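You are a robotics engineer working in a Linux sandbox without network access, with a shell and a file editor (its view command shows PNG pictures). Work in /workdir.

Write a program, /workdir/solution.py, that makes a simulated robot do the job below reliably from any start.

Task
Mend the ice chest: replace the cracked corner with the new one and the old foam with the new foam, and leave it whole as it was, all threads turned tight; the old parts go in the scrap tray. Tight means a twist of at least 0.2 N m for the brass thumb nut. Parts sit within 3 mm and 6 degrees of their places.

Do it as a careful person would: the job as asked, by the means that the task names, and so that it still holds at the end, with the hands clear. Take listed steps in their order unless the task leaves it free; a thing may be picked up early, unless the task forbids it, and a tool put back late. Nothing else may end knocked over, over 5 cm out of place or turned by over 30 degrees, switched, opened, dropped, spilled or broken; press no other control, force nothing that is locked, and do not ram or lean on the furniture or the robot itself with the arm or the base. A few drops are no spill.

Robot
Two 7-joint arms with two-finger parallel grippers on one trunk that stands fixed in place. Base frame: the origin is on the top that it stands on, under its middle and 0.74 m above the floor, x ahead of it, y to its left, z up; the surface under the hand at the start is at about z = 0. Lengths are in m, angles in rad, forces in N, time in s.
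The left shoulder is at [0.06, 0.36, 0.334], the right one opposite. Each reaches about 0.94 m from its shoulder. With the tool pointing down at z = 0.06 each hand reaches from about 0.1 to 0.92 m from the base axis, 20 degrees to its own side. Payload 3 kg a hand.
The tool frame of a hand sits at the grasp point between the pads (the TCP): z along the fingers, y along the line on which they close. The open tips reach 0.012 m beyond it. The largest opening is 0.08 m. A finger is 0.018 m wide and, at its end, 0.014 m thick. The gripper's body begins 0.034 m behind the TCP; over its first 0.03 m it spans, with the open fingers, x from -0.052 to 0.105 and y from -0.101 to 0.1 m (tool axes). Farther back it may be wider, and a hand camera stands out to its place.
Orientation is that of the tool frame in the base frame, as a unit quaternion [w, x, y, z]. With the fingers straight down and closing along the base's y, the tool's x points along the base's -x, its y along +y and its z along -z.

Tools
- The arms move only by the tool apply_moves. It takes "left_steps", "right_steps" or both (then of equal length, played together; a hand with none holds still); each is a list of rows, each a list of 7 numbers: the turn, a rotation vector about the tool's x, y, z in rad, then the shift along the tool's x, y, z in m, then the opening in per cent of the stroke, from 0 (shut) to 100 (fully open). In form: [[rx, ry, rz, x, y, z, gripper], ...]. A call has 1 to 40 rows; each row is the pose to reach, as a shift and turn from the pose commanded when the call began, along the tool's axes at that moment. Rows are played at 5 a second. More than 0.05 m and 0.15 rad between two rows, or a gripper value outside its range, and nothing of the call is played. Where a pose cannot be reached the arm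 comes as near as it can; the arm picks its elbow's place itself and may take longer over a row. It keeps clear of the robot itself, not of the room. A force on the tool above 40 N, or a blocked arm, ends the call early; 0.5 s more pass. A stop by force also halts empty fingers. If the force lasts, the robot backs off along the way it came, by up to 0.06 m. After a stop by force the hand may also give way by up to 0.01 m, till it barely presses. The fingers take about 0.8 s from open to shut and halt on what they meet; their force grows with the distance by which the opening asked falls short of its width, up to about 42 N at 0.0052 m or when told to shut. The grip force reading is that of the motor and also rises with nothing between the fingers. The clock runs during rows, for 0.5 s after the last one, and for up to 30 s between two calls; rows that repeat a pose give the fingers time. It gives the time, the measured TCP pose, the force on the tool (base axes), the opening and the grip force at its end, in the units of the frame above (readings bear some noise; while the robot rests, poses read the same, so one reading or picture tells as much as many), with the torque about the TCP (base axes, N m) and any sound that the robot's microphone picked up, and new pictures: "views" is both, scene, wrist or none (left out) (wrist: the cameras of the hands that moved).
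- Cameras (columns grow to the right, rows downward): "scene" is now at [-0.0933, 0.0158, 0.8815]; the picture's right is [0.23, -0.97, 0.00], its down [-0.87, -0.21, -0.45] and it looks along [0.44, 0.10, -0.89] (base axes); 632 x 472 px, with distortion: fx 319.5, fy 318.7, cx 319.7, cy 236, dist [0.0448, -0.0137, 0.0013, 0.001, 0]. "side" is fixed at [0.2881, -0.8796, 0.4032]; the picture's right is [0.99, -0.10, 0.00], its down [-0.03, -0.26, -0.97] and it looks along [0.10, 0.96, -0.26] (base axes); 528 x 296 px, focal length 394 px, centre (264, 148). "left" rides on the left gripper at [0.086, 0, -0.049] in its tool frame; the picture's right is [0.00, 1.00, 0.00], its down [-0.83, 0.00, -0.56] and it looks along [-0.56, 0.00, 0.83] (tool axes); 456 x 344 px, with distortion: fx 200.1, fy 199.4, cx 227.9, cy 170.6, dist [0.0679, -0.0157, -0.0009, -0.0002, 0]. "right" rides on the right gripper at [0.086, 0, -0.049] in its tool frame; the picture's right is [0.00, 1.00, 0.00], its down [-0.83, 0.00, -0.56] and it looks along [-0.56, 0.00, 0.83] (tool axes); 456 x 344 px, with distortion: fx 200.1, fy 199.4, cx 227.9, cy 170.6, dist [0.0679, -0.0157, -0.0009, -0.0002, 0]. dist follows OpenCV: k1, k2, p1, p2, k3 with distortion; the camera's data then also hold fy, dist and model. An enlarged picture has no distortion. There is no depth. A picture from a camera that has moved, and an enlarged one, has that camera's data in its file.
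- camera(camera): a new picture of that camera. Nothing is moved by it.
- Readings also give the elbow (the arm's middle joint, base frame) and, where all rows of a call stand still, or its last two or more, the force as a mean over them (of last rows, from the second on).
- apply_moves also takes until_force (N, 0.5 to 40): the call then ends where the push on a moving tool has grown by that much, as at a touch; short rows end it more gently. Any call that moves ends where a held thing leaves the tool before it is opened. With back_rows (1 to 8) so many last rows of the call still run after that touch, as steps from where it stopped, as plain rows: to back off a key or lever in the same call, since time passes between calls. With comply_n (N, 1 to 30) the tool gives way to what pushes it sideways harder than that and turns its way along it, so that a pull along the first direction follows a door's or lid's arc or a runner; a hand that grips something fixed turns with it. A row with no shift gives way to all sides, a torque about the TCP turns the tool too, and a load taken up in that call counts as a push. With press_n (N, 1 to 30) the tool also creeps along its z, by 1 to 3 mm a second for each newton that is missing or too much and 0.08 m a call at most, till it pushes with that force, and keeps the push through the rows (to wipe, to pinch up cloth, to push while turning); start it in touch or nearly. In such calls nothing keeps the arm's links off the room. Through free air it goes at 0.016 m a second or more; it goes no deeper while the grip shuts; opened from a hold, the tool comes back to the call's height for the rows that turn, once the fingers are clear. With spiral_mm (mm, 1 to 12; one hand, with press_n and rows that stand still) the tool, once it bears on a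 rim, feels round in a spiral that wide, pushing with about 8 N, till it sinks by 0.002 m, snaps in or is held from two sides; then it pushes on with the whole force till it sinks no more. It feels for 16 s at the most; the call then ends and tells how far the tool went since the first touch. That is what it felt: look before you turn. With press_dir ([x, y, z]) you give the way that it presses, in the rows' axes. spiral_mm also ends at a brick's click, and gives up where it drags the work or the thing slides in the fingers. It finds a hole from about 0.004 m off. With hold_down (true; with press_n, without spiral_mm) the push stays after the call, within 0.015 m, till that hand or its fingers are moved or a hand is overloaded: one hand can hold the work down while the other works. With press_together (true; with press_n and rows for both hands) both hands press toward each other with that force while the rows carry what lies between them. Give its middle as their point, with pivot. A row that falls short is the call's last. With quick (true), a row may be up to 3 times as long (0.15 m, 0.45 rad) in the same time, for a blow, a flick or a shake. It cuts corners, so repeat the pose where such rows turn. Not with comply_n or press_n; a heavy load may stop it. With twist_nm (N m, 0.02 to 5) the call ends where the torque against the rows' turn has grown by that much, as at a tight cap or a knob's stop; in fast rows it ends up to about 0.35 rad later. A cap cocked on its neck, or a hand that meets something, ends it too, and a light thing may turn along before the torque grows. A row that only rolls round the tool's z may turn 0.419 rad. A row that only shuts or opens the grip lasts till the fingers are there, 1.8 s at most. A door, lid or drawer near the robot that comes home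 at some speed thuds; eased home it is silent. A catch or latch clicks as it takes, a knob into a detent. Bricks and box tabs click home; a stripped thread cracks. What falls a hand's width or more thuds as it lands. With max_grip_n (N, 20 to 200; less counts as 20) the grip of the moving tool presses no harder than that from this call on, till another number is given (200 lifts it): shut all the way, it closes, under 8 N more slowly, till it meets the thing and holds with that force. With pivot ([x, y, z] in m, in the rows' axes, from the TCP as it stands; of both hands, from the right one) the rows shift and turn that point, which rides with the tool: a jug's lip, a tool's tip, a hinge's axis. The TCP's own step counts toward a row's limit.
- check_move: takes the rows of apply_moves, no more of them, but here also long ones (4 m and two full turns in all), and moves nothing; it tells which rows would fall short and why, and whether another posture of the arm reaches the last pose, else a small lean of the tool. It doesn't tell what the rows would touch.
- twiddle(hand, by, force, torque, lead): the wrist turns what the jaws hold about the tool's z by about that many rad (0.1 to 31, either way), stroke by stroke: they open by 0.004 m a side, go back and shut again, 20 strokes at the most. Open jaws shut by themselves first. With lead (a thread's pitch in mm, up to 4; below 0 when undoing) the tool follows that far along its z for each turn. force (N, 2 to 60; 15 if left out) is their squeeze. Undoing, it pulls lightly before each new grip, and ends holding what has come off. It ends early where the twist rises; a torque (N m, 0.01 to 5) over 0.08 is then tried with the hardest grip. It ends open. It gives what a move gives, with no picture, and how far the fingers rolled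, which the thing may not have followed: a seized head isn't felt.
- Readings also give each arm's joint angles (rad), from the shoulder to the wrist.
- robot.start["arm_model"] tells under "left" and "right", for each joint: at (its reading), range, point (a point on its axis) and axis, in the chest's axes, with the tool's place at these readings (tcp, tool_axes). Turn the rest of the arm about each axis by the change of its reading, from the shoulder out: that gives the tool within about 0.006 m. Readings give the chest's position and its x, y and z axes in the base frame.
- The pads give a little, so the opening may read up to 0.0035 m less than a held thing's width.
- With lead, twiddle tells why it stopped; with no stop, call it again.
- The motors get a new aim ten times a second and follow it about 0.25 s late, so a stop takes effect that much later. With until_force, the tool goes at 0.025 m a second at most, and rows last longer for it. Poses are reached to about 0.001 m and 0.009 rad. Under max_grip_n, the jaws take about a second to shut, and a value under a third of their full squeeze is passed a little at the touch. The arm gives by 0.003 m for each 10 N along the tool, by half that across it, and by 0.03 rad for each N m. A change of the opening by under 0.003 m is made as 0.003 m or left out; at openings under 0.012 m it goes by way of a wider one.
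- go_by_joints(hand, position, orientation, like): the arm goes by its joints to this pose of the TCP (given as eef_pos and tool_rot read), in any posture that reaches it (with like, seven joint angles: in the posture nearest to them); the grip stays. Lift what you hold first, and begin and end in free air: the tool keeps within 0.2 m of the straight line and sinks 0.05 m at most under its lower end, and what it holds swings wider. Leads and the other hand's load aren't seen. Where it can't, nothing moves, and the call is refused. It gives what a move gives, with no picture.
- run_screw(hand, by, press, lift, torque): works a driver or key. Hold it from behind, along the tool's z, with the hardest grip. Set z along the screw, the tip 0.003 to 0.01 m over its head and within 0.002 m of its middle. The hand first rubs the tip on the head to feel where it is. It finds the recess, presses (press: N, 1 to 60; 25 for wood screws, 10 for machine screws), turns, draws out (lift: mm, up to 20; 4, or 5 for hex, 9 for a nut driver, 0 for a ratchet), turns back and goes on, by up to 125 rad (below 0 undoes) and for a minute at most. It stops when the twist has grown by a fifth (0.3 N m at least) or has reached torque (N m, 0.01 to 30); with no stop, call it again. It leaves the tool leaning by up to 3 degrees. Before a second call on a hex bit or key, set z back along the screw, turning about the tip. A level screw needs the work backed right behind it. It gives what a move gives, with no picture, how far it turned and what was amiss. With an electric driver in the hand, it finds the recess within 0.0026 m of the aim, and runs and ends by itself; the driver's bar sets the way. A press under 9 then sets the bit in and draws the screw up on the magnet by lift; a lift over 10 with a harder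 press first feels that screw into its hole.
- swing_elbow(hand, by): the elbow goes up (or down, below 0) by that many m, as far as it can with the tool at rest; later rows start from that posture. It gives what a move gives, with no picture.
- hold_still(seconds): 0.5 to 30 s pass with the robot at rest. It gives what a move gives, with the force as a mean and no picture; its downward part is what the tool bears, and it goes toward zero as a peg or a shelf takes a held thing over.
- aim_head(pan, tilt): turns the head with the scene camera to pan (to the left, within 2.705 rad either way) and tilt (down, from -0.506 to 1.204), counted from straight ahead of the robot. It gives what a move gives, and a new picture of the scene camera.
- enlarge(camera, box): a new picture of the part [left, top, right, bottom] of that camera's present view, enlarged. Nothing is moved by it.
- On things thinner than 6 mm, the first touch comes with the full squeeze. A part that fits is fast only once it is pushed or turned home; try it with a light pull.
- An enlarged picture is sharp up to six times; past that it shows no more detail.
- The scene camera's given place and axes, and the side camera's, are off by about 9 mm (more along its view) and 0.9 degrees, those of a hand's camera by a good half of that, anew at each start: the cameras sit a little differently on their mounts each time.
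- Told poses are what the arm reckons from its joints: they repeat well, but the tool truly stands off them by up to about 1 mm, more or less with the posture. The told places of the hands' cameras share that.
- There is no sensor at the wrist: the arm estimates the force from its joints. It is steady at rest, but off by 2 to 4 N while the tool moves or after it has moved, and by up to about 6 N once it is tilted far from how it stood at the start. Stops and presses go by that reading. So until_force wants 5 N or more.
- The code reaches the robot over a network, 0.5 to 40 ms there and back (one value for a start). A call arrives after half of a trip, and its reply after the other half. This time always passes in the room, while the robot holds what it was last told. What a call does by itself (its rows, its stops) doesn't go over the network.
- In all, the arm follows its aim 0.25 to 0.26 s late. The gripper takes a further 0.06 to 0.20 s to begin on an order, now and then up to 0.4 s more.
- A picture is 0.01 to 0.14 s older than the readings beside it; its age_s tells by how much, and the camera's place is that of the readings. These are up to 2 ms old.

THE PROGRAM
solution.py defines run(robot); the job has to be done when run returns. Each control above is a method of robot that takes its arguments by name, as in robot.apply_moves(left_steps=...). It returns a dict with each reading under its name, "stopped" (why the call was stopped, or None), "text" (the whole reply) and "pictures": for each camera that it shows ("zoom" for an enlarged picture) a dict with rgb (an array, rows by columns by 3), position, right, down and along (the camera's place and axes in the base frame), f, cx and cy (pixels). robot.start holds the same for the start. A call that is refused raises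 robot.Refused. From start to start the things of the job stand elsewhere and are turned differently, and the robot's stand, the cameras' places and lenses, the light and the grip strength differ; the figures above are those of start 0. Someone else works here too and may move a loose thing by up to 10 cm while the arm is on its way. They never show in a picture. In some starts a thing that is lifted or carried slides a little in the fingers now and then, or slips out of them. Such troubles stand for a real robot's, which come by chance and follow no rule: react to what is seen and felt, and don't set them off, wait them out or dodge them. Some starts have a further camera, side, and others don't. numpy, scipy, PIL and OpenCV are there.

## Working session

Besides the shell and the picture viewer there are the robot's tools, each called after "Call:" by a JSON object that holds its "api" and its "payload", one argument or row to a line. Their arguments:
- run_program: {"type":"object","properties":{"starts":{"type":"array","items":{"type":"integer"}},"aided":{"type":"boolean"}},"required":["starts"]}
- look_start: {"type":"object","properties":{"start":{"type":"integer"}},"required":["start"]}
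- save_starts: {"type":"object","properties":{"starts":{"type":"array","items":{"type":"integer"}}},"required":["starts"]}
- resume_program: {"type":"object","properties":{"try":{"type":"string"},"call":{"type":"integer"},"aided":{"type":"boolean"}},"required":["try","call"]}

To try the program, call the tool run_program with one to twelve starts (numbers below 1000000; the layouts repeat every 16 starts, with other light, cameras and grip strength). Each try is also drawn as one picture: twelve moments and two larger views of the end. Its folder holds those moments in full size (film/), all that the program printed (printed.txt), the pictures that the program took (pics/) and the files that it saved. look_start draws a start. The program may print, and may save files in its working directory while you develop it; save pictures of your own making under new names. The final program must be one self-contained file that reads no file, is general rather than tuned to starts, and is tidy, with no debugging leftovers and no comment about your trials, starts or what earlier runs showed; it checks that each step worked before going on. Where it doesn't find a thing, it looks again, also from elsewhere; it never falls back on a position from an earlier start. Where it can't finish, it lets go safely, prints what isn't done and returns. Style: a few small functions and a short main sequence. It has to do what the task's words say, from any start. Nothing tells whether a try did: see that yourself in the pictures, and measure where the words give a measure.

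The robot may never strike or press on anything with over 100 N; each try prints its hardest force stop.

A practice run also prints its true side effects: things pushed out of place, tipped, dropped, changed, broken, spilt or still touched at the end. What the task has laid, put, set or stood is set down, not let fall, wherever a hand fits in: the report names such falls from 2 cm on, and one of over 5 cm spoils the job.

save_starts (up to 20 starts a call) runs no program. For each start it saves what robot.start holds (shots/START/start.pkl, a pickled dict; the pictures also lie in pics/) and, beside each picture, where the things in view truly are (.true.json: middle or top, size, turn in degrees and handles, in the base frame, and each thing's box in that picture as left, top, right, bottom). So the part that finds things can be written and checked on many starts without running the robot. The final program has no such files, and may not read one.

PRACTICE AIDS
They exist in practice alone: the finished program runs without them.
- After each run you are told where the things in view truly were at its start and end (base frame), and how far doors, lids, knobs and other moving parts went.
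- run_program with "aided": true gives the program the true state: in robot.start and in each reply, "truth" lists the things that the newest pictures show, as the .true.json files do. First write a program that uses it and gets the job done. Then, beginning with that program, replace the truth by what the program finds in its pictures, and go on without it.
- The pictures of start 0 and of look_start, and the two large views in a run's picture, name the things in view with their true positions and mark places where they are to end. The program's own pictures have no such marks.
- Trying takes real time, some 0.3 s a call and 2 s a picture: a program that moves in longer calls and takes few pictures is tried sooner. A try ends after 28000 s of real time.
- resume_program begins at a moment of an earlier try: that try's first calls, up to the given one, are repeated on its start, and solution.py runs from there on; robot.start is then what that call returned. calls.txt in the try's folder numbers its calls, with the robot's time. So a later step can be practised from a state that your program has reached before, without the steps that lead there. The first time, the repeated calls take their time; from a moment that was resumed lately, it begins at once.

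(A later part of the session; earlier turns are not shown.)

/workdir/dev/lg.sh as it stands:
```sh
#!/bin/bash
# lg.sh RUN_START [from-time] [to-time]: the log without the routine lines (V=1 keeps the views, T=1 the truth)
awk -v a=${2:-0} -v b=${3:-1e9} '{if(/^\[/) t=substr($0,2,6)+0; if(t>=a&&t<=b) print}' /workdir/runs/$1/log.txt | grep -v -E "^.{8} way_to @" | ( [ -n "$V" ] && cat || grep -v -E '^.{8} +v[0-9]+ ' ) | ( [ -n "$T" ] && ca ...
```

Call:
{"api": "run_program", "payload": {
  "starts": [208,209,210,212,213,215,216,218,220,221,222,223],
  "aided": true
}}

```text
start 208: the program ran to its end; ended at 1343 s after 538 calls; force stops 0; side effects: none; picture: runs/016_start208/film.png
truly, at the start (base frame, m): ice chest middle [0.405, 0.221, 0.089], turned -95.0 degrees; new corner middle [0.127, -0.001, 0.016], turned -6.0 degrees; new foam middle [0.22, 0.151, 0.028], turned -117.0 degrees; clamp bar middle [0.373, 0.148, 0.16], turned -50.0 degrees; brass thumb nut middle [0.344, 0.182, 0.17], turned -95.0 degrees; brass thumb nut middle [0.401, 0.114, 0.17], turned -95.0 degrees; cracked corner middle [0.35, 0.128, 0.152], turned -95.0 degrees; corner scrap top [0.45, -0.116, 0.004], turned -86.0 degrees; chest leaflet middle [0.642, -0.175, 0.133], turned -88.0 degrees; scrap tray middle [0.45, -0.116, 0.015], turned -86.0 degrees
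truly, at the end (base frame, m): ice chest middle [0.405, 0.217, 0.089], turned -95.0 degrees; new corner middle [0.348, 0.125, 0.152], turned -95.0 degrees; new foam middle [0.334, 0.112, 0.144], turned -5.0 degrees; clamp bar middle [0.372, 0.145, 0.16], turned -49.0 degrees; brass thumb nut middle [0.344, 0.178, 0.176], turned -19.0 degrees; brass thumb nut middle [0.4, 0.111, 0.176], turned 178.0 degrees; cracked corner middle [0.455, -0.065, 0.02], turned -131.0 degrees; old foam middle [0.452, -0.165, 0.024], turned 48.0 degrees; corner scrap top [0.45, -0.116, 0.004], turned -86.0 degrees

start 209: the program ran to its end; ended at 2554 s after 995 calls; force stops 0; side effects: none; picture: runs/016_start209/film.png
truly, at the start (base frame, m): ice chest middle [0.218, 0.125, 0.089], turned -59.0 degrees; new corner middle [0.18, -0.26, 0.016], turned 101.0 degrees; new foam middle [0.42, 0.169, 0.028], turned 121.0 degrees; clamp bar middle [0.233, 0.047, 0.16], turned -14.0 degrees; brass thumb nut middle [0.191, 0.058, 0.17], turned -59.0 degrees; brass thumb nut middle [0.276, 0.036, 0.17], turned -59.0 degrees; cracked corner middle [0.226, 0.017, 0.152], turned -59.0 degrees; corner scrap top [0.443, -0.232, 0.004], turned -87.0 degrees; chest leaflet middle [0.637, -0.188, 0.133], turned -90.0 degrees
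truly, at the end (base frame, m): ice chest middle [0.221, 0.124, 0.089], turned -61.0 degrees; new corner middle [0.225, 0.017, 0.152], turned -60.0 degrees; new foam middle [0.22, -0.002, 0.144], turned 29.0 degrees; clamp bar middle [0.234, 0.047, 0.16], turned -16.0 degrees; brass thumb nut middle [0.192, 0.057, 0.176], turned -27.0 degrees; brass thumb nut middle [0.277, 0.034, 0.176], turned 65.0 degrees; cracked corner middle [0.439, -0.183, 0.029], turned -131.0 degrees; old foam middle [0.445, -0.282, 0.032], turned -132.0 degrees; corner scrap top [0.443, -0.232, 0.004], turned -87.0 degrees

start 210: the program ran to its end; ended at 842 s after 222 calls; force stops 0; side effects: none; picture: runs/016_start210/film.png
truly, at the start (base frame, m): ice chest middle [0.314, 0.116, 0.089], turned -29.0 degrees; new corner middle [0.343, -0.177, 0.039], turned -90.0 degrees; new foam middle [0.214, -0.098, 0.028], turned 112.0 degrees; clamp bar middle [0.367, 0.056, 0.16], turned 16.0 degrees; brass thumb nut middle [0.325, 0.044, 0.17], turned -29.0 degrees; brass thumb nut middle [0.41, 0.068, 0.17], turned -29.0 degrees; cracked corner middle [0.376, 0.027, 0.152], turned -29.0 degrees; corner scrap top [0.46, -0.22, 0.004], turned -90.0 degrees; chest leaflet middle [0.641, -0.24, 0.133], turned -92.0 degrees; scrap tray middle [0.46, -0.22, 0.015], turned -90.0 degrees
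truly, at the end (base frame, m): ice chest middle [0.314, 0.116, 0.089], turned -29.0 degrees; new corner middle [0.343, -0.177, 0.039], turned -90.0 degrees; new foam middle [0.214, -0.098, 0.028], turned 112.0 degrees; clamp bar middle [0.367, 0.056, 0.16], turned 16.0 degrees; brass thumb nut middle [0.325, 0.044, 0.17], turned -29.0 degrees; brass thumb nut middle [0.41, 0.068, 0.17], turned -29.0 degrees; cracked corner middle [0.376, 0.027, 0.152], turned -29.0 degrees; corner scrap top [0.46, -0.22, 0.004], turned -90.0 degrees
~~~~~~~^^
  File "solution.py", line 1068, in survey
    self.find(thing)
    ~~~~~~~~~^^^^^^^
  File "solution.py", line 1483, in g
    t0 = time.process_time(); r = f(*a, **k); dt = time.process_time() - t0
                                  ~^^^^^^^^^
  File "solution.py", line 995, in find
    raise Trouble(f'the {thing.name} cannot be found')
<run_path>.Trouble: the new corner cannot be found

start 212: the program ran to its end; ended at 3564 s after 1456 calls; force stops 6, the hardest at 46 N; side effects: pressed on wally- with the arm or base; picture: runs/016_start212/film.png
truly, at the start (base frame, m): ice chest middle [0.279, 0.24, 0.089], turned -98.0 degrees; new corner middle [0.195, -0.016, 0.016], turned -69.0 degrees; new foam middle [0.222, -0.167, 0.028], turned -20.0 degrees; clamp bar middle [0.243, 0.17, 0.16], turned -53.0 degrees; brass thumb nut middle [0.216, 0.205, 0.17], turned -98.0 degrees; brass thumb nut middle [0.269, 0.135, 0.17], turned -98.0 degrees; cracked corner middle [0.218, 0.151, 0.152], turned -98.0 degrees; corner scrap top [0.459, -0.142, 0.004], turned -89.0 degrees; chest leaflet middle [0.639, -0.096, 0.133], turned -90.0 degrees; scrap tray middle [0.459, -0.142, 0.015], turned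 -89.0 degrees
truly, at the end (base frame, m): ice chest middle [0.334, 0.229, 0.089], turned -98.0 degrees; new corner middle [0.554, 0.447, 0.026], turned 81.0 degrees; new foam middle [0.257, 0.129, 0.144], turned -8.0 degrees; clamp bar middle [0.317, 0.173, 0.16], turned -63.0 degrees; brass thumb nut middle [0.271, 0.194, 0.176], turned 37.0 degrees; brass thumb nut middle [0.323, 0.123, 0.176], turned 10.0 degrees; cracked corner middle [0.462, -0.192, 0.03], turned 118.0 degrees; old foam middle [0.461, -0.091, 0.032], turned -88.0 degrees; corner scrap top [0.459, -0.142, 0.004], turned -89.0 degrees
failed: fit the new corner | the new corner does not get to its place
failed: put the bar back | the clamp bar does not get to its place

start 213: the program ran to its end; ended at 1837 s after 626 calls; force stops 0; side effects: none; picture: runs/016_start213/film.png
truly, at the start (base frame, m): ice chest middle [0.367, 0.17, 0.089], turned -115.0 degrees; new corner middle [0.343, -0.077, 0.039], turned -90.0 degrees; new foam middle [0.251, -0.096, 0.028], turned -170.0 degrees; clamp bar middle [0.311, 0.114, 0.16], turned -70.0 degrees; brass thumb nut middle [0.296, 0.155, 0.17], turned -115.0 degrees; brass thumb nut middle [0.326, 0.072, 0.17], turned -115.0 degrees; cracked corner middle [0.283, 0.103, 0.152], turned -115.0 degrees; corner scrap top [0.46, -0.12, 0.004], turned -90.0 degrees; chest leaflet middle [0.647, -0.079, 0.133], turned -90.0 degrees; scrap tray middle [0.46, -0.12, 0.015], turned -90.0 degrees
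truly, at the end (base frame, m): ice chest middle [0.367, 0.165, 0.089], turned -115.0 degrees; new corner middle [0.281, 0.099, 0.152], turned -115.0 degrees; new foam middle [0.263, 0.092, 0.144], turned 155.0 degrees; clamp bar middle [0.31, 0.108, 0.16], turned -70.0 degrees; brass thumb nut middle [0.296, 0.15, 0.176], turned -18.0 degrees; brass thumb nut middle [0.326, 0.068, 0.176], turned -119.0 degrees; cracked corner middle [0.466, -0.086, 0.02], turned -178.0 degrees; old foam middle [0.46, -0.174, 0.032], turned 180.0 degrees; corner scrap top [0.46, -0.12, 0.004], turned -90.0 degrees

start 215: the program ran to its end; ended at 2986 s after 1377 calls; force stops 1, the hardest at 40 N; side effects: corner foam old on the floor; corner foam old was dropped, not set down; pressed on wally- with the arm or base; picture: runs/016_start215/film.png
truly, at the start (base frame, m): ice chest middle [0.335, 0.203, 0.089], turned -105.0 degrees; new corner middle [0.119, -0.073, 0.016], turned 41.0 degrees; new foam middle [0.292, -0.02, 0.028], turned 92.0 degrees; clamp bar middle [0.29, 0.137, 0.16], turned -60.0 degrees; brass thumb nut middle [0.268, 0.175, 0.17], turned -105.0 degrees; brass thumb nut middle [0.312, 0.099, 0.17], turned -105.0 degrees; cracked corner middle [0.264, 0.122, 0.152], turned -105.0 degrees; corner scrap top [0.451, -0.193, 0.004], turned -92.0 degrees; chest leaflet middle [0.642, -0.152, 0.133], turned -89.0 degrees; scrap tray middle [0.451, -0.193, 0.015], turned -92.0 degrees
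truly, at the end (base frame, m): ice chest middle [0.332, 0.198, 0.089], turned -105.0 degrees; new corner middle [0.262, 0.117, 0.152], turned -104.0 degrees; new foam middle [0.246, 0.107, 0.144], turned 166.0 degrees; clamp bar middle [0.287, 0.133, 0.16], turned -61.0 degrees; brass thumb nut middle [0.265, 0.17, 0.176], turned 92.0 degrees; brass thumb nut middle [0.31, 0.094, 0.176], turned 154.0 degrees; cracked corner middle [0.453, -0.143, 0.043], turned -42.0 degrees; corner scrap top [0.452, -0.193, 0.004], turned -92.0 degrees
failed: scrap the old foam | the old foam cannot be found

start 216: the program ran to its end; ended at 2333 s after 986 calls; force stops 0; side effects: none; picture: runs/016_start216/film.png
truly, at the start (base frame, m): ice chest middle [0.231, 0.145, 0.089], turned -99.0 degrees; new corner middle [0.187, -0.191, 0.016], turned 117.0 degrees; new foam middle [0.468, 0.027, 0.028], turned 149.0 degrees; clamp bar middle [0.193, 0.075, 0.16], turned -54.0 degrees; brass thumb nut middle [0.167, 0.111, 0.17], turned -99.0 degrees; brass thumb nut middle [0.218, 0.04, 0.17], turned -99.0 degrees; cracked corner middle [0.168, 0.057, 0.152], turned -99.0 degrees; corner scrap top [0.46, -0.22, 0.004], turned -90.0 degrees; chest leaflet middle [0.636, -0.19, 0.133], turned -90.0 degrees; scrap tray middle [0.46, -0.22, 0.015], turned -90.0 degrees
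truly, at the end (base frame, m): ice chest middle [0.233, 0.143, 0.089], turned -98.0 degrees; new corner middle [0.17, 0.054, 0.152], turned -98.0 degrees; new foam middle [0.156, 0.043, 0.144], turned 172.0 degrees; clamp bar middle [0.196, 0.072, 0.16], turned -53.0 degrees; brass thumb nut middle [0.17, 0.108, 0.176], turned -144.0 degrees; brass thumb nut middle [0.222, 0.037, 0.176], turned 59.0 degrees; cracked corner middle [0.458, -0.169, 0.03], turned -115.0 degrees; old foam middle [0.46, -0.27, 0.024], turned 104.0 degrees; corner scrap top [0.46, -0.22, 0.004], turned -90.0 degrees

start 218: the program ran to its end; ended at 2106 s after 819 calls; force stops 0; side effects: none; picture: runs/016_start218/film.png
truly, at the start (base frame, m): ice chest middle [0.293, 0.342, 0.089], turned -94.0 degrees; new corner middle [0.312, 0.055, 0.016], turned 76.0 degrees; new foam middle [0.444, 0.149, 0.028], turned -32.0 degrees; clamp bar middle [0.261, 0.269, 0.16], turned -49.0 degrees; brass thumb nut middle [0.232, 0.303, 0.17], turned -94.0 degrees; brass thumb nut middle [0.29, 0.236, 0.17], turned -94.0 degrees; cracked corner middle [0.238, 0.249, 0.152], turned -94.0 degrees; corner scrap top [0.458, -0.105, 0.004], turned -90.0 degrees; chest leaflet middle [0.64, -0.083, 0.133], turned -92.0 degrees; scrap tray middle [0.458, -0.105, 0.015], turned -90.0 degrees
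truly, at the end (base frame, m): ice chest middle [0.298, 0.342, 0.089], turned -94.0 degrees; new corner middle [0.243, 0.249, 0.152], turned -95.0 degrees; new foam middle [0.227, 0.237, 0.144], turned -5.0 degrees; clamp bar middle [0.266, 0.269, 0.16], turned -49.0 degrees; brass thumb nut middle [0.237, 0.302, 0.176], turned -172.0 degrees; brass thumb nut middle [0.294, 0.235, 0.176], turned -116.0 degrees; cracked corner middle [0.455, -0.051, 0.029], turned -45.0 degrees; old foam middle [0.457, -0.153, 0.024], turned -86.0 degrees; corner scrap top [0.458, -0.105, 0.004], turned -90.0 degrees
failed: put the bar back | the clamp bar does not get to its place

start 220: the program ran to its end; ended at 3731 s after 1795 calls; force stops 0; side effects: none; picture: runs/016_start220/film.png
truly, at the start (base frame, m): ice chest middle [0.286, 0.2, 0.089], turned -124.0 degrees; new corner middle [0.224, -0.117, 0.016], turned -9.0 degrees; new foam middle [0.123, -0.018, 0.028], turned 12.0 degrees; clamp bar middle [0.222, 0.152, 0.16], turned -79.0 degrees; brass thumb nut middle [0.213, 0.195, 0.17], turned -124.0 degrees; brass thumb nut middle [0.231, 0.109, 0.17], turned -124.0 degrees; cracked corner middle [0.192, 0.146, 0.152], turned -124.0 degrees; corner scrap top [0.452, -0.143, 0.004], turned -96.0 degrees; chest leaflet middle [0.649, -0.13, 0.133], turned -89.0 degrees; scrap tray middle [0.452, -0.143, 0.015], turned -96.0 degrees
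truly, at the end (base frame, m): ice chest middle [0.291, 0.188, 0.089], turned -121.0 degrees; new corner middle [0.199, 0.131, 0.152], turned -121.0 degrees; new foam middle [0.181, 0.125, 0.144], turned -121.0 degrees; clamp bar middle [0.229, 0.137, 0.16], turned -76.0 degrees; brass thumb nut middle [0.219, 0.18, 0.176], turned 64.0 degrees; brass thumb nut middle [0.24, 0.095, 0.176], turned -112.0 degrees; cracked corner middle [0.458, -0.091, 0.029], turned -141.0 degrees; old foam middle [0.446, -0.191, 0.024], turned -94.0 degrees; corner scrap top [0.452, -0.143, 0.004], turned -96.0 degrees

start 221: the program ran to its end; ended at 737 s after 242 calls; force stops 0; side effects: none; picture: runs/016_start221/film.png
truly, at the start (base frame, m): ice chest middle [0.346, 0.132, 0.089], turned -47.0 degrees; new corner middle [0.255, -0.241, 0.016], turned 178.0 degrees; new foam middle [0.135, -0.125, 0.028], turned 129.0 degrees; clamp bar middle [0.378, 0.059, 0.16], turned -2.0 degrees; brass thumb nut middle [0.334, 0.061, 0.17], turned -47.0 degrees; brass thumb nut middle [0.422, 0.058, 0.17], turned -47.0 degrees; cracked corner middle [0.377, 0.029, 0.152], turned -47.0 degrees; corner scrap top [0.444, -0.216, 0.004], turned -91.0 degrees; chest leaflet middle [0.642, -0.28, 0.133], turned -88.0 degrees; scrap tray middle [0.444, -0.216, 0.015], turned -91.0 degrees
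truly, at the end (base frame, m): ice chest middle [0.343, 0.127, 0.089], turned -48.0 degrees; new corner middle [0.255, -0.241, 0.016], turned 178.0 degrees; new foam middle [0.135, -0.125, 0.028], turned 129.0 degrees; clamp bar middle [0.373, 0.052, 0.16], turned -50.0 degrees; brass thumb nut middle [0.328, 0.107, 0.158], turned -49.0 degrees; brass thumb nut middle [0.372, 0.145, 0.158], turned 147.0 degrees; cracked corner middle [0.371, 0.023, 0.152], turned -49.0 degrees; corner scrap top [0.444, -0.216, 0.004], turned -91.0 degrees
failed: take the bar off | the clamp bar does not get to its place

start 222: the program ran to its end; ended at 2225 s after 959 calls; force stops 2, the hardest at 40 N; side effects: none; picture: runs/016_start222/film.png
truly, at the start (base frame, m): ice chest middle [0.318, 0.167, 0.089], turned -103.0 degrees; new corner middle [0.138, -0.044, 0.016], turned -5.0 degrees; new foam middle [0.304, -0.079, 0.028], turned -113.0 degrees; clamp bar middle [0.275, 0.1, 0.16], turned -58.0 degrees; brass thumb nut middle [0.252, 0.138, 0.17], turned -103.0 degrees; brass thumb nut middle [0.298, 0.063, 0.17], turned -103.0 degrees; cracked corner middle [0.249, 0.084, 0.152], turned -103.0 degrees; corner scrap top [0.443, -0.215, 0.004], turned -88.0 degrees; chest leaflet middle [0.644, -0.242, 0.133], turned -89.0 degrees; scrap tray middle [0.443, -0.215, 0.015], turned -88.0 degrees
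truly, at the end (base frame, m): ice chest middle [0.32, 0.149, 0.089], turned -99.0 degrees; new corner middle [0.257, 0.06, 0.152], turned -99.0 degrees; new foam middle [0.564, 0.004, 0.02], turned 108.0 degrees; clamp bar middle [0.282, 0.08, 0.16], turned -53.0 degrees; brass thumb nut middle [0.256, 0.114, 0.176], turned -144.0 degrees; brass thumb nut middle [0.308, 0.043, 0.176], turned -84.0 degrees; cracked corner middle [0.438, -0.165, 0.043], turned 90.0 degrees; old foam middle [0.443, -0.265, 0.032], turned -134.0 degrees; corner scrap top [0.443, -0.215, 0.004], turned -88.0 degrees
failed: fit the new foam | the new foam cannot be found

start 223: the program ran to its end; ended at 4806 s after 2401 calls; force stops 0; side effects: none; picture: runs/016_start223/film.png
truly, at the start (base frame, m): ice chest middle [0.154, 0.1, 0.089], turned -89.0 degrees; new corner middle [0.365, -0.047, 0.016], turned 168.0 degrees; new foam middle [0.12, -0.137, 0.028], turned -151.0 degrees; clamp bar middle [0.128, 0.025, 0.16], turned -44.0 degrees; brass thumb nut middle [0.097, 0.056, 0.17], turned -89.0 degrees; brass thumb nut middle [0.16, -0.006, 0.17], turned -89.0 degrees; cracked corner middle [0.107, 0.003, 0.152], turned -89.0 degrees; corner scrap top [0.445, -0.278, 0.004], turned -98.0 degrees; chest leaflet middle [0.644, -0.223, 0.133], turned -89.0 degrees; scrap tray middle [0.445, -0.278, 0.015], turned -98.0 degrees
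truly, at the end (base frame, m): ice chest middle [0.139, 0.083, 0.089], turned -92.0 degrees; new corner middle [0.505, 0.145, 0.016], turned -19.0 degrees; new foam middle [0.447, 0.257, 0.028], turned -168.0 degrees; clamp bar middle [0.144, 0.017, 0.16], turned -62.0 degrees; brass thumb nut middle [0.376, 0.107, 0.006], turned -16.0 degrees; brass thumb nut middle [0.141, -0.023, 0.176], turned -140.0 degrees; cracked corner middle [0.46, -0.233, 0.02], turned 174.0 degrees; old foam middle [0.439, -0.326, 0.032], turned 127.0 degrees; corner scrap top [0.445, -0.278, 0.004], turned -98.0 degrees
failed: fit the new foam | the new foam does not get to its place
failed: fit the new corner | the new corner does not get to its place
failed: put the bar back | the clamp bar cannot be found
failed: tighten the first nut | the thumb nut does not get to its place
```

```bash
cd /workdir; python dev/eps.py 016_start{208,209,212,213,215,216} | cut -c1-330
```

```text
== 016_start208

88 thumb nut: R
  295 DROP mb nut 17/32 put(364,203,152 l0) R put(379,216,152 l0) OK
345 thumb nut: R
  542 DROP mb nut 1/30 put(398,112,170 l0) R
  606 DROP mb nut 12/30 put(417,153,152 l0) R put(437,210,152 l0) OK
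634 clamp bar: R
  646 DROP mp bar 3/13 put(371,146,155 l0) R put(413,263,152 l0) OK
705 ked corner: R
  720 DROP corner 2/18 put(333,113,152 l0) R
  774 DROP corner 2/18 put(332,114,152 l0) R put(437,-65,30 l23) OK
847 old foam: R
  894 DROP d foam 12/24 put(423,43,20 l90) - R~
  946 DROP d foam 3/16 put(327,25,20 l90) - R~ put(431,-146,25 l90) OK
1099 new corner: R m x R put(332,112,152 l0) OK
1213 thumb nut: R
  1224 DROP mb nut 1/8 put(379,216,152 l0) R put(344,177,173 l0) OK
1256 thumb nut: R
  1269 DROP mb nut 4/10 put(416,153,152 l0) R
  1297 DROP mb nut 2/8 put(415,146,152 l0) R put(400,112,170 l0) OK
== 016_start209

346 thumb nut: R
  547 DROP mb nut 2/25 put(279,77,152 l0) R
  570 DROP mb nut 5/9 put(260,121,152 l0) R put(250,137,152 l0) OK
600 clamp bar: R
  614 DROP mp bar 8/27 put(231,68,160 l8) R
  673 DROP mp bar 3/22 ? e? put(232,74,159 l8) R put(199,165,153 l0) OK
855 ked corner: R
  873 DROP corner 16/21 put(452,-222,30 l179) - R~
  974 DROP corner 5/14 put(444,-207,30 l178) - R~ put(440,-202,29 l180) OK
1113 new corner: - Lr put(518,135,25 l22) R put(223,-2,153 l0) OK
1276 clamp bar: R
  1295 DROP mp bar 5/26 e? put(14,-282,16 l48) - - - - - SLIDE [0. 0. 0.]  ? - - - - - - - - - Rr SLIDE [ 29.5938 -82.4975   0.    ]  - - - - - - - - - SLIDE [0. 0. 0.]  - - R~r ?
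  1784 DROP mp bar 1/22 ? e? put(237,60,160 l90) - - R~r put(461,201,0 l0) R put(264,-36,155 l0) Rr SLIDE [-30.9446  80.5685   0.    ]  OK
2102 thumb nut: R
  2114 DROP mb nut 1/8 put(201,103,152 l0) R
  2143 DROP mb nut 5/8 put(192,56,170 l1) R put(193,56,170 l0) OK
2211 thumb nut: R
  2222 DROP mb nut 2/10 put(260,108,152 l0) R put(277,33,164 l0)
2264 thumb nut: - - - - - - R~r
  2285 DROP mb nut 13/36 ? put(319,166,0 l2) - - - - - Rr SLIDE [-86.3395 -85.6717   0.    ]  R SLIP put(320,166,0 l0) R put(192,-52,170 l0) Rr SLIDE [82.7973 85.0244  0.    ]  OK
== 016_start212

139 thumb nut: R
  336 DROP mb nut 13/35 put(228,214,159 l32) - R~ put(253,236,152 l0) OK
400 thumb nut: R
  596 DROP mb nut 3/33 put(299,158,152 l0) R put(312,224,152 l0) OK
639 ked corner: R
  654 DROP corner 2/26 put(207,54,24 l90) - R~
  818 DROP corner 16/22 ? put(458,-108,37 l90) - R~ put(453,-175,38 l90) OK
905 old foam: R
  921 DROP d foam 3/25 put(225,122,152 l0) R put(461,-90,4 l0) OK
982 new corner: R m x R
  1046 DROP corner 3/18 ? ? put(252,-135,25 l180) - - - - - - R~r
  1205 DROP corner 4/22 put(170,-124,25 l180) - - - - - - R~r put(196,-53,25 l180) - - - - - - L~r put(197,-54,26 l179) - - - - - - R~r SLIP put(216,-80,25 l180) - - - - - - R~r put(151,-42,24 l90) - - - - - - R~r put(176,-41,26 l90) - Lr SLIP ? put(161,-124,25 l180) - - - - - Rr n x - - - - - Lr n x - - - - - Rr put(552,288,34 
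2945 clamp bar: R
  2969 DROP mp bar 3/12 e? put(71,276,54 l85) - - - - - - - - - Rr SLIDE [56.248  -0.1852  0.    ]  ? ? e? ? - - - - - SLIDE [0. 0. 0.]  - - - - - - - - - SLIDE [0. 0. 0.]  - - - - - - - - - SLIDE [0. 0. 0.]  - - - - - - - - - SLIDE [0. 0. 0.]  - - - - - FAILED@3317[ar does not get to its place]
3429 thumb nut: R b x R b x R b x R
  3473 DROP mb nut 4/13 put(295,216,152 l0) R put(270,194,170 l0) OK
3504 thumb nut: R put(293,113,152 l0) R put(323,123,170 l0) OK
== 016_start213
 ? ? ? e? ? ?
473 thumb nut: R
  696 DROP mb nut 13/35 put(314,162,152 l0) R put(338,174,152 l0) OK
749 thumb nut: R
  928 DROP mb nut 1/35 put(325,66,170 l0) R
  989 DROP mb nut 3/10 put(355,102,152 l0) R put(392,146,152 l0) OK
1020 clamp bar: R
  1034 DROP mp bar 9/13 put(384,199,152 l0) R put(386,202,152 l0) OK
1191 new foam: R m x R
  1224 DROP w foam 3/19 put(243,-66,0 l0) R put(264,88,116 l2) OK
1354 new corner: R
  1368 DROP corner 3/21 put(360,-16,30 l170) - - - - - - - - - - - - - Rr SLIDE [14.6552 34.7582  0.    ]  - - - - - - R~r
  1571 DROP corner 10/31 put(169,62,26 l90) - - - - - - R~r put(182,-4,24 l90) - Rr put(189,-37,26 l22) R put(277,123,152 l0) Rr SLIDE [-11.3212 -32.8931   0.    ]  OK
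== 016_start215

93 thumb nut: R
  279 DROP mb nut 9/35 put(287,188,165 l91) - - - - - R~r
  337 DROP mb nut 4/25 put(359,204,152 l0) R put(365,185,152 l0) OK
364 thumb nut: R
  567 DROP mb nut 14/33 put(311,143,152 l0) R put(306,197,152 l0) OK
638 ked corner: R
  653 DROP corner 4/24 put(404,-77,35 l90) R
  773 DROP corner 3/9 ? put(489,20,25 l90) - R~ put(453,-130,30 l90) OK
873 old foam: R
  889 DROP d foam 3/30 e? ? e? e? ? e? ? ? ? ? ? ? e? e? FAILED@1712[the old foam cannot be found]
1727 new foam: - Lr
  1783 DROP w foam 4/68 put(228,-65,21 l90) - Lr
  1835 DROP w foam 4/34 put(260,-84,21 l90) - - L~r put(259,-85,20 l89) - - L~r put(259,-85,20 l89) - - L~r put(259,-87,21 l89) - - L~r put(511,478,0 l0) L put(245,106,116 l1) OK
2058 new corner: R
  2098 DROP corner 5/46 put(116,-30,25 l21) - Lr put(194,-47,25 l22) R put(246,108,153 l0) OK
2309 clamp bar: R
  2328 DROP mp bar 8/12 put(288,131,155 l0) R put(288,131,156 l0) OK
2360 thumb nut: R
  2373 DROP mb nut 7/10 put(267,169,165 l1) R put(266,169,165 l1)
2416 thumb nut: - - - - - - R~r put(223,-68,12 l91) - - R~r put(220,-75,12 l90) - - R~r put(209,-76,0 l0) R
  2623 DROP mb nut 13/23 put(216,60,0 l0) - - - - - Rr SLIDE [109.3907  44.0697   0.    ]  ? R put(376,213,165 l0) Rr SLIDE [-109.247   -45.4551    0.    ] 
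2742 thumb nut: - - - - - - R~r put(203,-33,13 l94) - - R~r put(194,-65,0 l0) R x - - R~r put(195,-71,0 l0) R put(266,169,170 l0) OK
2862 thumb nut: R
  2875 DROP mb nut 3/11 put(307,178,152 l0) R n x R
  2904 DROP mb nut 5/13 put(311,143,154 l7) R put(310,93,170 l0) OK
== 016_start216

346 thumb nut: R
  542 DROP mb nut 5/27 put(225,57,159 l36) - R~
  610 DROP mb nut 13/28 put(249,95,152 l0) R put(263,134,152 l0) OK
640 clamp bar: R
  650 DROP mp bar 1/13 put(194,74,155 l0) R put(242,189,152 l0) OK
680 ked corner: R
  696 DROP corner 11/26 put(292,-34,24 l90) - R~
  783 DROP corner 12/38 ? put(421,-14,33 l90) R put(452,-186,38 l90) OK
937 old foam: R
  955 DROP d foam 5/30 e? put(311,-122,23 l93) - - - - - L~r
  1192 DROP d foam 4/57 put(260,-86,20 l90) - R~ put(440,-250,25 l90) OK
1282 new foam: R m x R
  1315 DROP w foam 11/26 put(470,39,20 l90) - - - - L~r n x - - - - - - R~r
  1450 DROP w foam 1/22 put(398,-90,20 l90) - - - - R~r put(405,-29,20 l90) - - - R~r put(428,-58,0 l0) R put(153,44,116 l0) OK
1654 new corner: - Lr m x - Lr
  1728 DROP corner 4/33 put(253,-190,24 l22) - Lr put(552,178,24 l22) L put(153,44,153 l0) OK
1942 clamp bar: R
  1980 DROP mp bar 1/12 e? put(243,191,153 l2) R put(194,74,155 l0) OK
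2166 thumb nut: R
  2180 DROP mb nut 5/10 put(228,56,159 l33) - - R~r
  2246 DROP mb nut 1/25 put(231,65,152 l0) - - R~r put(514,206,0 l0) R put(222,38,170 l0) OK
```

```bash
cd /workdir; python dev/eps.py 016_start{218,220,221,222,223} | cut -c1-330
```

```text
== 016_start218

554 clamp bar: R
  566 DROP mp bar 6/13 ? put(58,282,44 l79) - - - - - - - - - - - - Rr SLIDE [24.5338 -0.2432  0.    ]  e? ? e? e? e? - - - - - - - R~r m x R SLIP put(329,384,152 l0) R put(324,386,152 l0) Rr SLIDE [-20.1481   1.3086   0.    ]  OK
1311 ked corner: R ?
  1347 DROP corner 9/33 put(454,-107,29 l22) R
  1402 DROP corner 1/14 put(451,-90,28 l22) R put(455,-70,31 l1) OK
1460 old foam: R
  1475 DROP d foam 5/33 put(282,189,20 l90) - R~ put(458,-125,24 l90) OK
1556 new foam: R m x R
  1589 DROP w foam 2/22 put(492,223,20 l90) - - - - - - R~r put(197,24,21 l90) - Lr put(179,35,0 l0) R put(226,237,117 l0) OK
1779 new corner: R n x R put(227,237,153 l0) OK
1815 clamp bar: R
  1830 DROP mp bar 10/12 put(267,271,156 l12) - - SLIDE [0. 0. 0.]  - - SLIDE [0. 0. 0.]  - - SLIDE [0. 0. 0.]  - - SLIDE [0. 0. 0.]  - - SLIDE [0. 0. 0.]  - - FAILED@2011[ar does not get to its place]
== 016_start220

137 thumb nut: R
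  343 DROP mb nut 10/33 put(225,198,161 l39) R put(258,208,152 l0) OK
412 thumb nut: R
  611 DROP mb nut 2/33 put(261,92,165 l90) - - - - - - - - - - R~r put(550,216,12 l88) - - - - - L~r n x - - - - - L~r put(570,218,2 l1) R
  889 DROP mb nut 16/23 put(359,186,152 l0) R put(312,168,152 l0) OK
920 clamp bar: R
  931 DROP mp bar 3/13 put(290,170,152 l0) R put(312,227,153 l0) OK
995 ked corner: R
  1011 DROP corner 17/26 put(513,73,25 l180) - R~ L! L! L! L! put(512,72,26 l180) - R~
  1129 DROP corner 5/15 put(493,17,25 l180) - R~ put(455,-111,29 l180) OK
1246 old foam: R
  1264 DROP d foam 2/30 e? e? e? e? put(105,160,20 l90) - - - - - - L~r n x - - - - - - L~r b x - - - - - - - - - - - - Rr SLIDE [84.5108  1.2864  0.    ]  - R~ put(442,-223,26 l90) Rr SLIDE [-81.6921  -2.4779   0.    ]  OK
1730 new foam: R m x R put(181,124,117 l0) OK
1774 new corner: R m x R
  1817 DROP corner 15/27 ? put(6,-149,28 l179) - - - - - - - R~r x - - - - - - - - - - - - - SLIDE [0. 0. 0.]  - - - - - - - - - - - - R~r n x - - - - - - R~r
  2513 DROP corner 2/17 put(-19,-158,26 l179) - - - - - - R~r put(-18,-158,27 l178) - - - - - - - - - - - - R~r n x - - - - - - - - - - - - R~r put(209,-73,25 l180) - - - - - - L~r put(481,502,26 l179) - - - - - Lr put(430,485,35 l90) - Lr put(578,205,25 l22) R put(179,126,153 l0) OK
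3403 thumb nut: R
  3416 DROP mb nut 4/9 put(241,191,165 l91) - - R~r
  3465 DROP mb nut 2/47 ? put(283,194,152 l0) R put(219,179,166 l1)
3520 thumb nut: - - - - - - R~r put(170,-55,12 l90) - - R~r put(188,-70,0 l0) R put(218,180,170 l0) OK
3649 thumb nut: R
  3661 DROP mb nut 4/10 put(273,127,152 l0) R
  3684 DROP mb nut 3/13 put(266,120,152 l0) R put(240,95,170 l0) OK
== 016_start221

295 thumb nut: R
  495 DROP mb nut 5/32 put(428,80,166 l91) - - - - - - - R~r put(174,-15,0 l0) R put(372,146,152 l0) OK
625 clamp bar: R
  639 DROP mp bar 3/27 put(373,53,154 l1) - - SLIDE [0. 0. 0.]  - - SLIDE [0. 0. 0.]  - - SLIDE [0. 0. 0.]  - - SLIDE [0. 0. 0.]  - - SLIDE [0. 0. 0.]  - - FAILED@723[ar does not get to its place]
== 016_start222

100 thumb nut: R
  298 DROP mb nut 5/35 put(275,156,152 l0) R put(291,161,152 l0) OK
547 ked corner: R
  563 DROP corner 5/22 ? put(340,-106,24 l90) - R~
  733 DROP corner 5/13 ? put(300,-110,24 l90) - R~ put(439,-153,30 l90) OK
858 new foam: - - - - L~r m x - - - - L~r
  956 DROP w foam 5/19
  963 DROP w foam 2/18 ? ? ? e? ? ? ? e? e? ? e? ? ? ? ? e? ? FAILED@1462[the new foam cannot be found]
1532 thumb nut: R
  1544 DROP mb nut 3/8 put(275,127,152 l0) - - R~r put(559,148,0 l0) R put(257,116,164 l1)
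1598 thumb nut: - - - - - - L~r n x - - - - - - L~r
  1654 DROP mb nut 5/47 put(298,108,152 l0) R n x R put(256,116,164 l1)
1729 thumb nut: - - - - - - L~r put(255,115,176 l179) - - - - - - L~r SLIP put(287,104,165 l89) - - R~r put(531,200,0 l0) R put(257,116,164 l1)
1922 thumb nut: - - - - - - R~r put(556,275,15 l89) - - - L~r put(578,192,12 l90) - - L~r put(570,167,0 l0) R put(256,114,170 l0) OK
== 016_start223

610 clamp bar: R
  622 DROP mp bar 5/13 put(134,64,160 l90) - - - - - R~r put(423,212,8 l90) - - - - - R~r
  750 DROP mp bar 11/18 put(434,234,4 l18) - - - - - - R~r m x R put(157,145,152 l0) OK
841 ked corner: - - SLIDE [0. 0. 0.]  R
  899 DROP corner 8/31 ? put(197,-19,178 l0) R put(449,-219,28 l22) OK
1077 new foam: - Lr
  1134 DROP w foam 15/30 put(290,18,20 l90) - - - - - - - - - Rr SLIDE [-15.8496 -17.5516   0.    ]  - - - - - - - R~r put(521,85,20 l90) - Rr
  1288 DROP w foam 4/38 ? put(366,118,20 l90) - Rr put(426,187,0 l0) - Rr put(424,200,0 l0) - Rr put(461,224,0 l0) - Rr put(549,148,0 l0) - Rr put(488,124,0 l0) - Rr put(519,106,0 l0) - Rr put(469,106,0 l0) - Rr put(481,161,0 l0) - Rr put(509,168,0 l0) - Rr put(510,182,0 l0) - Rr put(454,154,0 l0) - Rr put(495,161,1 l0) - Rr put
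1794 new corner: - Rr put(514,122,24 l22) - Rr put(521,125,24 l22) - Rr put(538,102,24 l22) - Rr put(487,123,24 l22) - Rr put(508,149,24 l22) - Rr
  2063 DROP corner 4/15 put(537,124,24 l22) - Rr put(526,113,24 l22) - Rr put(502,132,24 l22) - Rr put(530,117,24 l22) - Rr put(495,95,24 l22) - Rr
  2297 DROP corner 8/12 put(358,74,24 l22) - Rr put(386,60,24 l22) - Rr put(396,59,24 l22) - Rr put(419,86,24 l22) - Rr put(412,95,24 l22) - Rr put(386,69,24 l22) - Rr put(393,70,24 l22) - Rr put(388,82,24 l22) - Rr put(450,104,24 l22) - Rr put(488,101,24 l22) - Rr put(494,130,24 l22) - Rr put(420,128,24 l22) - Rr put(516,130,24
3077 clamp bar: R
  3102 DROP mp bar 7/12 put(116,34,152 l0) - - L~r
  3150 DROP mp bar 4/25 e? e? ? e? e? e? e? ? e? e? e? e? e? e? ? ? ? FAILED@4069[he clamp bar cannot be found]
4112 thumb nut: - Rr
  4135 DROP mb nut 1/22 put(116,79,152 l0) - Rr
  4184 DROP mb nut 1/22 put(116,81,152 l0) - Rr b x - Rr put(401,-14,0 l0) - Rr put(379,117,0 l0) - Rr put(379,136,1 l0) - Rr put(376,129,1 l0) - Rr put(376,31,1 l0) - Lr put(392,7,0 l0) - Rr put(362,83,0 l0) - - R~r put(378,67,1 l0) - Rr put(412,-52,0 l0) - Rr put(367,182,0 l0) - Rr put(394,150,0 l0) - Rr put(380,169,0 l0) - Rr
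4703 thumb nut: R
  4726 DROP mb nut 5/10 put(148,2,168 l5) R put(141,-23,171 l0) OK
```

```bash
cd /workdir; for s in 208 209 210 212 213 215 216 218 220 221 222 223; do echo "== $s"; awk '/move ====/{exit} {print}' runs/016_start$s/log.txt | grep -E "spot ->|examine|find" | sed -E 's/ \(.*//; s/spot -> //; s/^\[ *([0-9]+)\.[0-9]\]/\1/' | tr '\n' ';' | cut -c1-420; echo; done; V=1 W=140 dev/lg.sh 016_start210 0 130 | grep -E "CORNER|spot"| head -40
```

```text
== 208
1 find !!!! ice chest None;22 True ice chest head;22 True scrap tray head;22 True stand head;22 True new foam head;22 True new corner head;

== 209
1 find !!!! ice chest None;22 True ice chest head;22 True scrap tray head;22 True stand head;22 True new foam head;22 True new corner head;

== 210
1 find !!!! ice chest None;21 True ice chest head;21 True scrap tray head;21 True stand head;21 True new foam head;21 False new corner head None cpu78;155 find !!!! new corner None;169 False new corner head None cpu65;236 False new corner right None cpu59;287 True new corner right;336 examine -> False new corner None cpu37;373 False new corner right None cpu46;417 True new corner right;473 examine -> False new corner

== 212
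1 find !!!! ice chest None;22 True ice chest head;22 True scrap tray head;22 True stand head;22 True new foam head;22 True new corner head;

== 213
1 find !!!! ice chest None;22 True ice chest head;22 True scrap tray head;22 True stand head;22 True new foam head;22 False new corner head None cpu75;143 find !!!! new corner None;159 False new corner head None cpu65;226 False new corner right None cpu55;273 True new corner right;319 examine -> False new corner None cpu35;351 False new corner right None cpu78;411 False new corner right None cpu65;460 True new corner

== 215
1 find !!!! ice chest None;21 True ice chest head;21 True scrap tray head;21 True stand head;21 True new foam head;21 True new corner head;

== 216
1 find !!!! ice chest None;22 True ice chest head;22 True scrap tray head;22 True stand head;22 True new foam head;22 True new corner head;

== 218
1 find !!!! ice chest None;21 True ice chest head;21 True scrap tray head;21 True stand head;21 True new foam head;21 True new corner head;

== 220
1 find !!!! ice chest None;21 True ice chest head;21 True scrap tray head;21 True stand head;21 True new foam head;21 True new corner head;

== 221
1 find !!!! ice chest None;21 True ice chest head;21 True scrap tray head;21 True stand head;21 True new foam head;21 True new corner head;

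== 222
1 find !!!! ice chest None;21 True ice chest head;21 True scrap tray head;21 True stand head;21 True new foam head;21 True new corner head;

== 223
1 find !!!! ice chest None;20 True ice chest head;20 True scrap tray head;20 True stand head;20 True new foam head;20 True new corner head;

[ 21.2] spot -> True ice chest head (305.9,128.1,0.0) y-27.5 l0.0 cpu20
[ 21.2] spot -> True scrap tray head (457.5,-207.5,0.0) y-88.5 l0.0 cpu14
[ 21.2] spot -> True stand head (329.6,-228.6,0.0) y-88.4 l0.0 cpu9
[ 21.2] spot -> True new foam head (208.7,-92.5,0.0) y-66.9 l0.0 
[ 21.2] v21 CORNER cr 0.86 sh 0.86 len 0.258 tint 0.21 (373.7,18.5,152.0) y-27.8 l0.0
[ 21.2] v21 CORNER cr 0.88 sh 0.88 len 0.350 tint 0.23 (370.5,18.7,156.8) y-27.3 l0.7
[ 21.2] v22 CORNER cr 0.28 sh 0.37 len 0.158 tint 0.36 (444.6,-449.2,24.0) y-101.0 l22.5
[ 21.2] v23 CORNER cr 0.33 sh 0.43 len 0.157 tint 0.36 (-61.9,-434.0,24.5) y2.0 l90.0
[ 21.2] v24 CORNER cr 0.34 sh 0.34 len 0.226 tint 0.32 (303.7,35.4,184.7) y81.5 l90.0
[ 21.2] v24 CORNER cr 0.37 sh 0.37 len 0.242 tint 0.33 (308.4,35.6,184.7) y85.3 l90.0
[ 21.2] v25 CORNER cr 0.25 sh 0.34 len 0.149 tint 0.61 (319.8,-448.8,32.7) y156.1 l90.0
[ 21.2] v26 CORNER cr 0.38 sh 0.38 len 0.259 tint 0.56 (663.3,-38.7,24.5) y-90.8 l90.0
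[ 21.2] v27 CORNER cr 0.38 sh 0.38 len 0.240 tint 0.38 (572.9,-419.2,24.5) y62.0 l90.0
[ 21.2] v27 CORNER cr 0.42 sh 0.43 len 0.197 tint 0.47 (618.1,-411.3,24.0) y-8.8 l22.5
[ 21.2] v27 CORNER cr 0.48 sh 0.48 len 0.217 tint 0.47 (608.6,-406.0,34.7) y-9.9 l21.4
[ 21.2] v28 CORNER cr 0.33 sh 0.33 len 0.206 tint 0.50 (709.7,-447.7,24.5) y62.0 l90.0
[ 21.2] v28 CORNER cr 0.33 sh 0.33 len 0.214 tint 0.52 (664.4,-436.6,20.3) y-36.3 l86.7
[ 21.2] v29 CORNER cr 0.39 sh 0.39 len 0.296 tint 0.46 (590.8,-324.1,24.5) y2.7 l90.0
[ 21.2] v29 CORNER cr 0.44 sh 0.46 len 0.197 tint 0.43 (585.7,-316.3,39.0) y-106.1 l0.0
[ 21.2] v29 CORNER cr 0.49 sh 0.49 len 0.210 tint 0.43 (586.8,-316.9,37.1) y-105.8 l2.8
[ 21.2] v22 CORNER cr 0.42 sh 0.44 len 0.197 tint 0.79 (398.9,-503.9,25.2) y-103.2 l57.0
[ 21.2] v24 CORNER cr 0.41 sh 0.41 len 0.293 tint 0.60 (297.6,37.5,199.7) y-78.0 l166.0
[ 21.2] spot -> False new corner head None cpu78
```

```bash
cd /workdir; V=1 W=140 dev/lg.sh 016_start210 280 340 | grep -E "CORNER|spot|examine"| tail -22; V=1 W=140 dev/lg.sh 016_start213 265 475 | grep -E "CORNER cr 0.[6-9]|spot|examine"| tail -22
```

```text
[ 287.0] v49 CORNER cr 0.37 sh 0.37 len 0.223 tint 0.72 (57.6,-295.4,24.5) y-136.7 l90.0
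[ 287.0] v49 CORNER cr 0.45 sh 0.45 len 0.250 tint 0.69 (60.6,-294.8,25.2) y-141.0 l93.2
[ 287.0] v50 CORNER cr 0.41 sh 0.41 len 0.268 tint 0.46 (218.2,45.9,176.5) y-155.1 l90.0
[ 287.0] v50 CORNER cr 0.42 sh 0.42 len 0.276 tint 0.48 (218.2,45.3,179.8) y-160.3 l85.3
[ 287.0] v50 CORNER cr 0.48 sh 0.48 len 0.227 tint 0.58 (217.7,47.9,176.5) y-62.6 l90.0
[ 287.0] v50 CORNER cr 0.51 sh 0.51 len 0.230 tint 0.58 (216.7,51.4,173.6) y-60.5 l92.8
[ 287.0] v51 CORNER cr 0.28 sh 0.37 len 0.156 tint 0.41 (208.0,155.4,184.7) y129.4 l90.0
[ 287.0] v51 CORNER cr 0.51 sh 0.52 len 0.201 tint 0.40 (207.5,156.6,182.1) y133.1 l82.7
[ 287.0] v48 CORNER cr 0.45 sh 0.45 len 0.219 tint 0.77 (-7.2,273.9,42.6) y101.1 l138.6
[ 287.0] v49 CORNER cr 0.68 sh 0.68 len 0.312 tint 0.32 (49.1,-252.6,38.2) y-1.6 l68.6
[ 287.0] spot -> True new corner right (49.1,-252.6,38.2) y-1.6 l68.6 cpu60
[ 336.9] v52 CORNER cr 0.20 sh 0.25 len 0.160 tint 0.53 (51.1,-252.1,38.2) y2.0 l68.6
[ 336.9] v53 CORNER cr 0.29 sh 0.30 len 0.198 tint 0.53 (51.1,-252.1,38.2) y2.0 l68.6
[ 336.9] v52 CORNER cr 0.28 sh 0.29 len 0.196 tint 0.56 (51.2,-252.9,37.2) y-0.7 l67.7
[ 336.9] v53 CORNER cr 0.29 sh 0.30 len 0.200 tint 0.53 (51.2,-252.9,37.2) y-0.7 l67.7
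[ 336.9] v52 CORNER cr 0.38 sh 0.38 len 0.245 tint 0.40 (58.3,-260.5,25.0) y-26.6 l180.0
[ 336.9] v53 CORNER cr 0.37 sh 0.37 len 0.234 tint 0.47 (58.3,-260.5,25.0) y-26.6 l180.0
[ 336.9] v53 CORNER cr 0.39 sh 0.39 len 0.250 tint 0.46 (58.3,-262.1,19.1) y-38.2 l179.3
[ 336.9] v53 CORNER cr 0.40 sh 0.40 len 0.255 tint 0.45 (58.6,-258.7,22.1) y-30.2 l179.4
[ 336.9] v52 CORNER cr 0.57 sh 0.57 len 0.290 tint 0.26 (20.2,-254.7,29.8) y-30.0 l57.0
[ 336.9] v53 CORNER cr 0.59 sh 0.59 len 0.380 tint 0.60 (9.7,-287.3,27.7) y167.1 l130.8
[ 336.9] examine -> False new corner None cpu37
[ 273.1] v41 CORNER cr 0.73 sh 0.89 len 0.213 tint 0.10 (264.5,95.9,152.0) y-115.1 l0.0
[ 273.1] v43 CORNER cr 0.65 sh 0.65 len 0.280 tint 0.71 (310.8,40.7,197.2) y29.5 l112.3
[ 273.1] v43 CORNER cr 0.69 sh 0.69 len 0.292 tint 0.71 (310.1,37.3,202.1) y29.7 l112.1
[ 273.1] v44 CORNER cr 0.65 sh 0.65 len 0.242 tint 0.33 (45.9,-258.4,28.2) y-2.8 l70.8
[ 273.1] spot -> True new corner right (305.3,52.4,185.4) y-142.9 l77.9 cpu39
[ 319.5] v45 CORNER cr 0.61 sh 0.61 len 0.381 tint 0.44 (330.3,52.5,189.8) y-124.3 l104.2
[ 319.5] examine -> False new corner None cpu35
[ 351.7] v53 CORNER cr 0.67 sh 0.67 len 0.253 tint 0.44 (622.9,-187.3,26.6) y-171.1 l83.8
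[ 351.7] spot -> False new corner right None cpu78
[ 411.7] spot -> False new corner right None cpu65
[ 460.9] v62 CORNER cr 0.89 sh 0.89 len 0.355 tint 0.73 (329.3,-90.2,39.0) y-90.2 l0.0
[ 460.9] v62 CORNER cr 0.95 sh 0.95 len 0.395 tint 0.72 (326.7,-90.0,45.9) y-90.1 l1.1
[ 460.9] spot -> True new corner right (329.3,-90.2,39.0) y-90.2 l0.0 cpu5
[ 472.8] v63 CORNER cr 0.72 sh 0.72 len 0.290 tint 0.63 (329.4,-90.3,39.0) y-90.5 l0.0
[ 472.8] v64 CORNER cr 0.75 sh 0.75 len 0.280 tint 0.72 (329.4,-90.3,39.0) y-90.5 l0.0
[ 472.8] v63 CORNER cr 0.74 sh 0.74 len 0.300 tint 0.64 (329.3,-90.4,40.1) y-90.4 l0.4
[ 472.8] v64 CORNER cr 0.78 sh 0.78 len 0.291 tint 0.73 (329.3,-90.4,40.1) y-90.4 l0.4
[ 472.8] v63 CORNER cr 0.79 sh 0.79 len 0.326 tint 0.62 (328.1,-89.8,43.7) y-90.3 l0.7
[ 472.8] examine -> True new corner (329.4,-90.3,39.0) y-90.5 l0.0 cpu39
```

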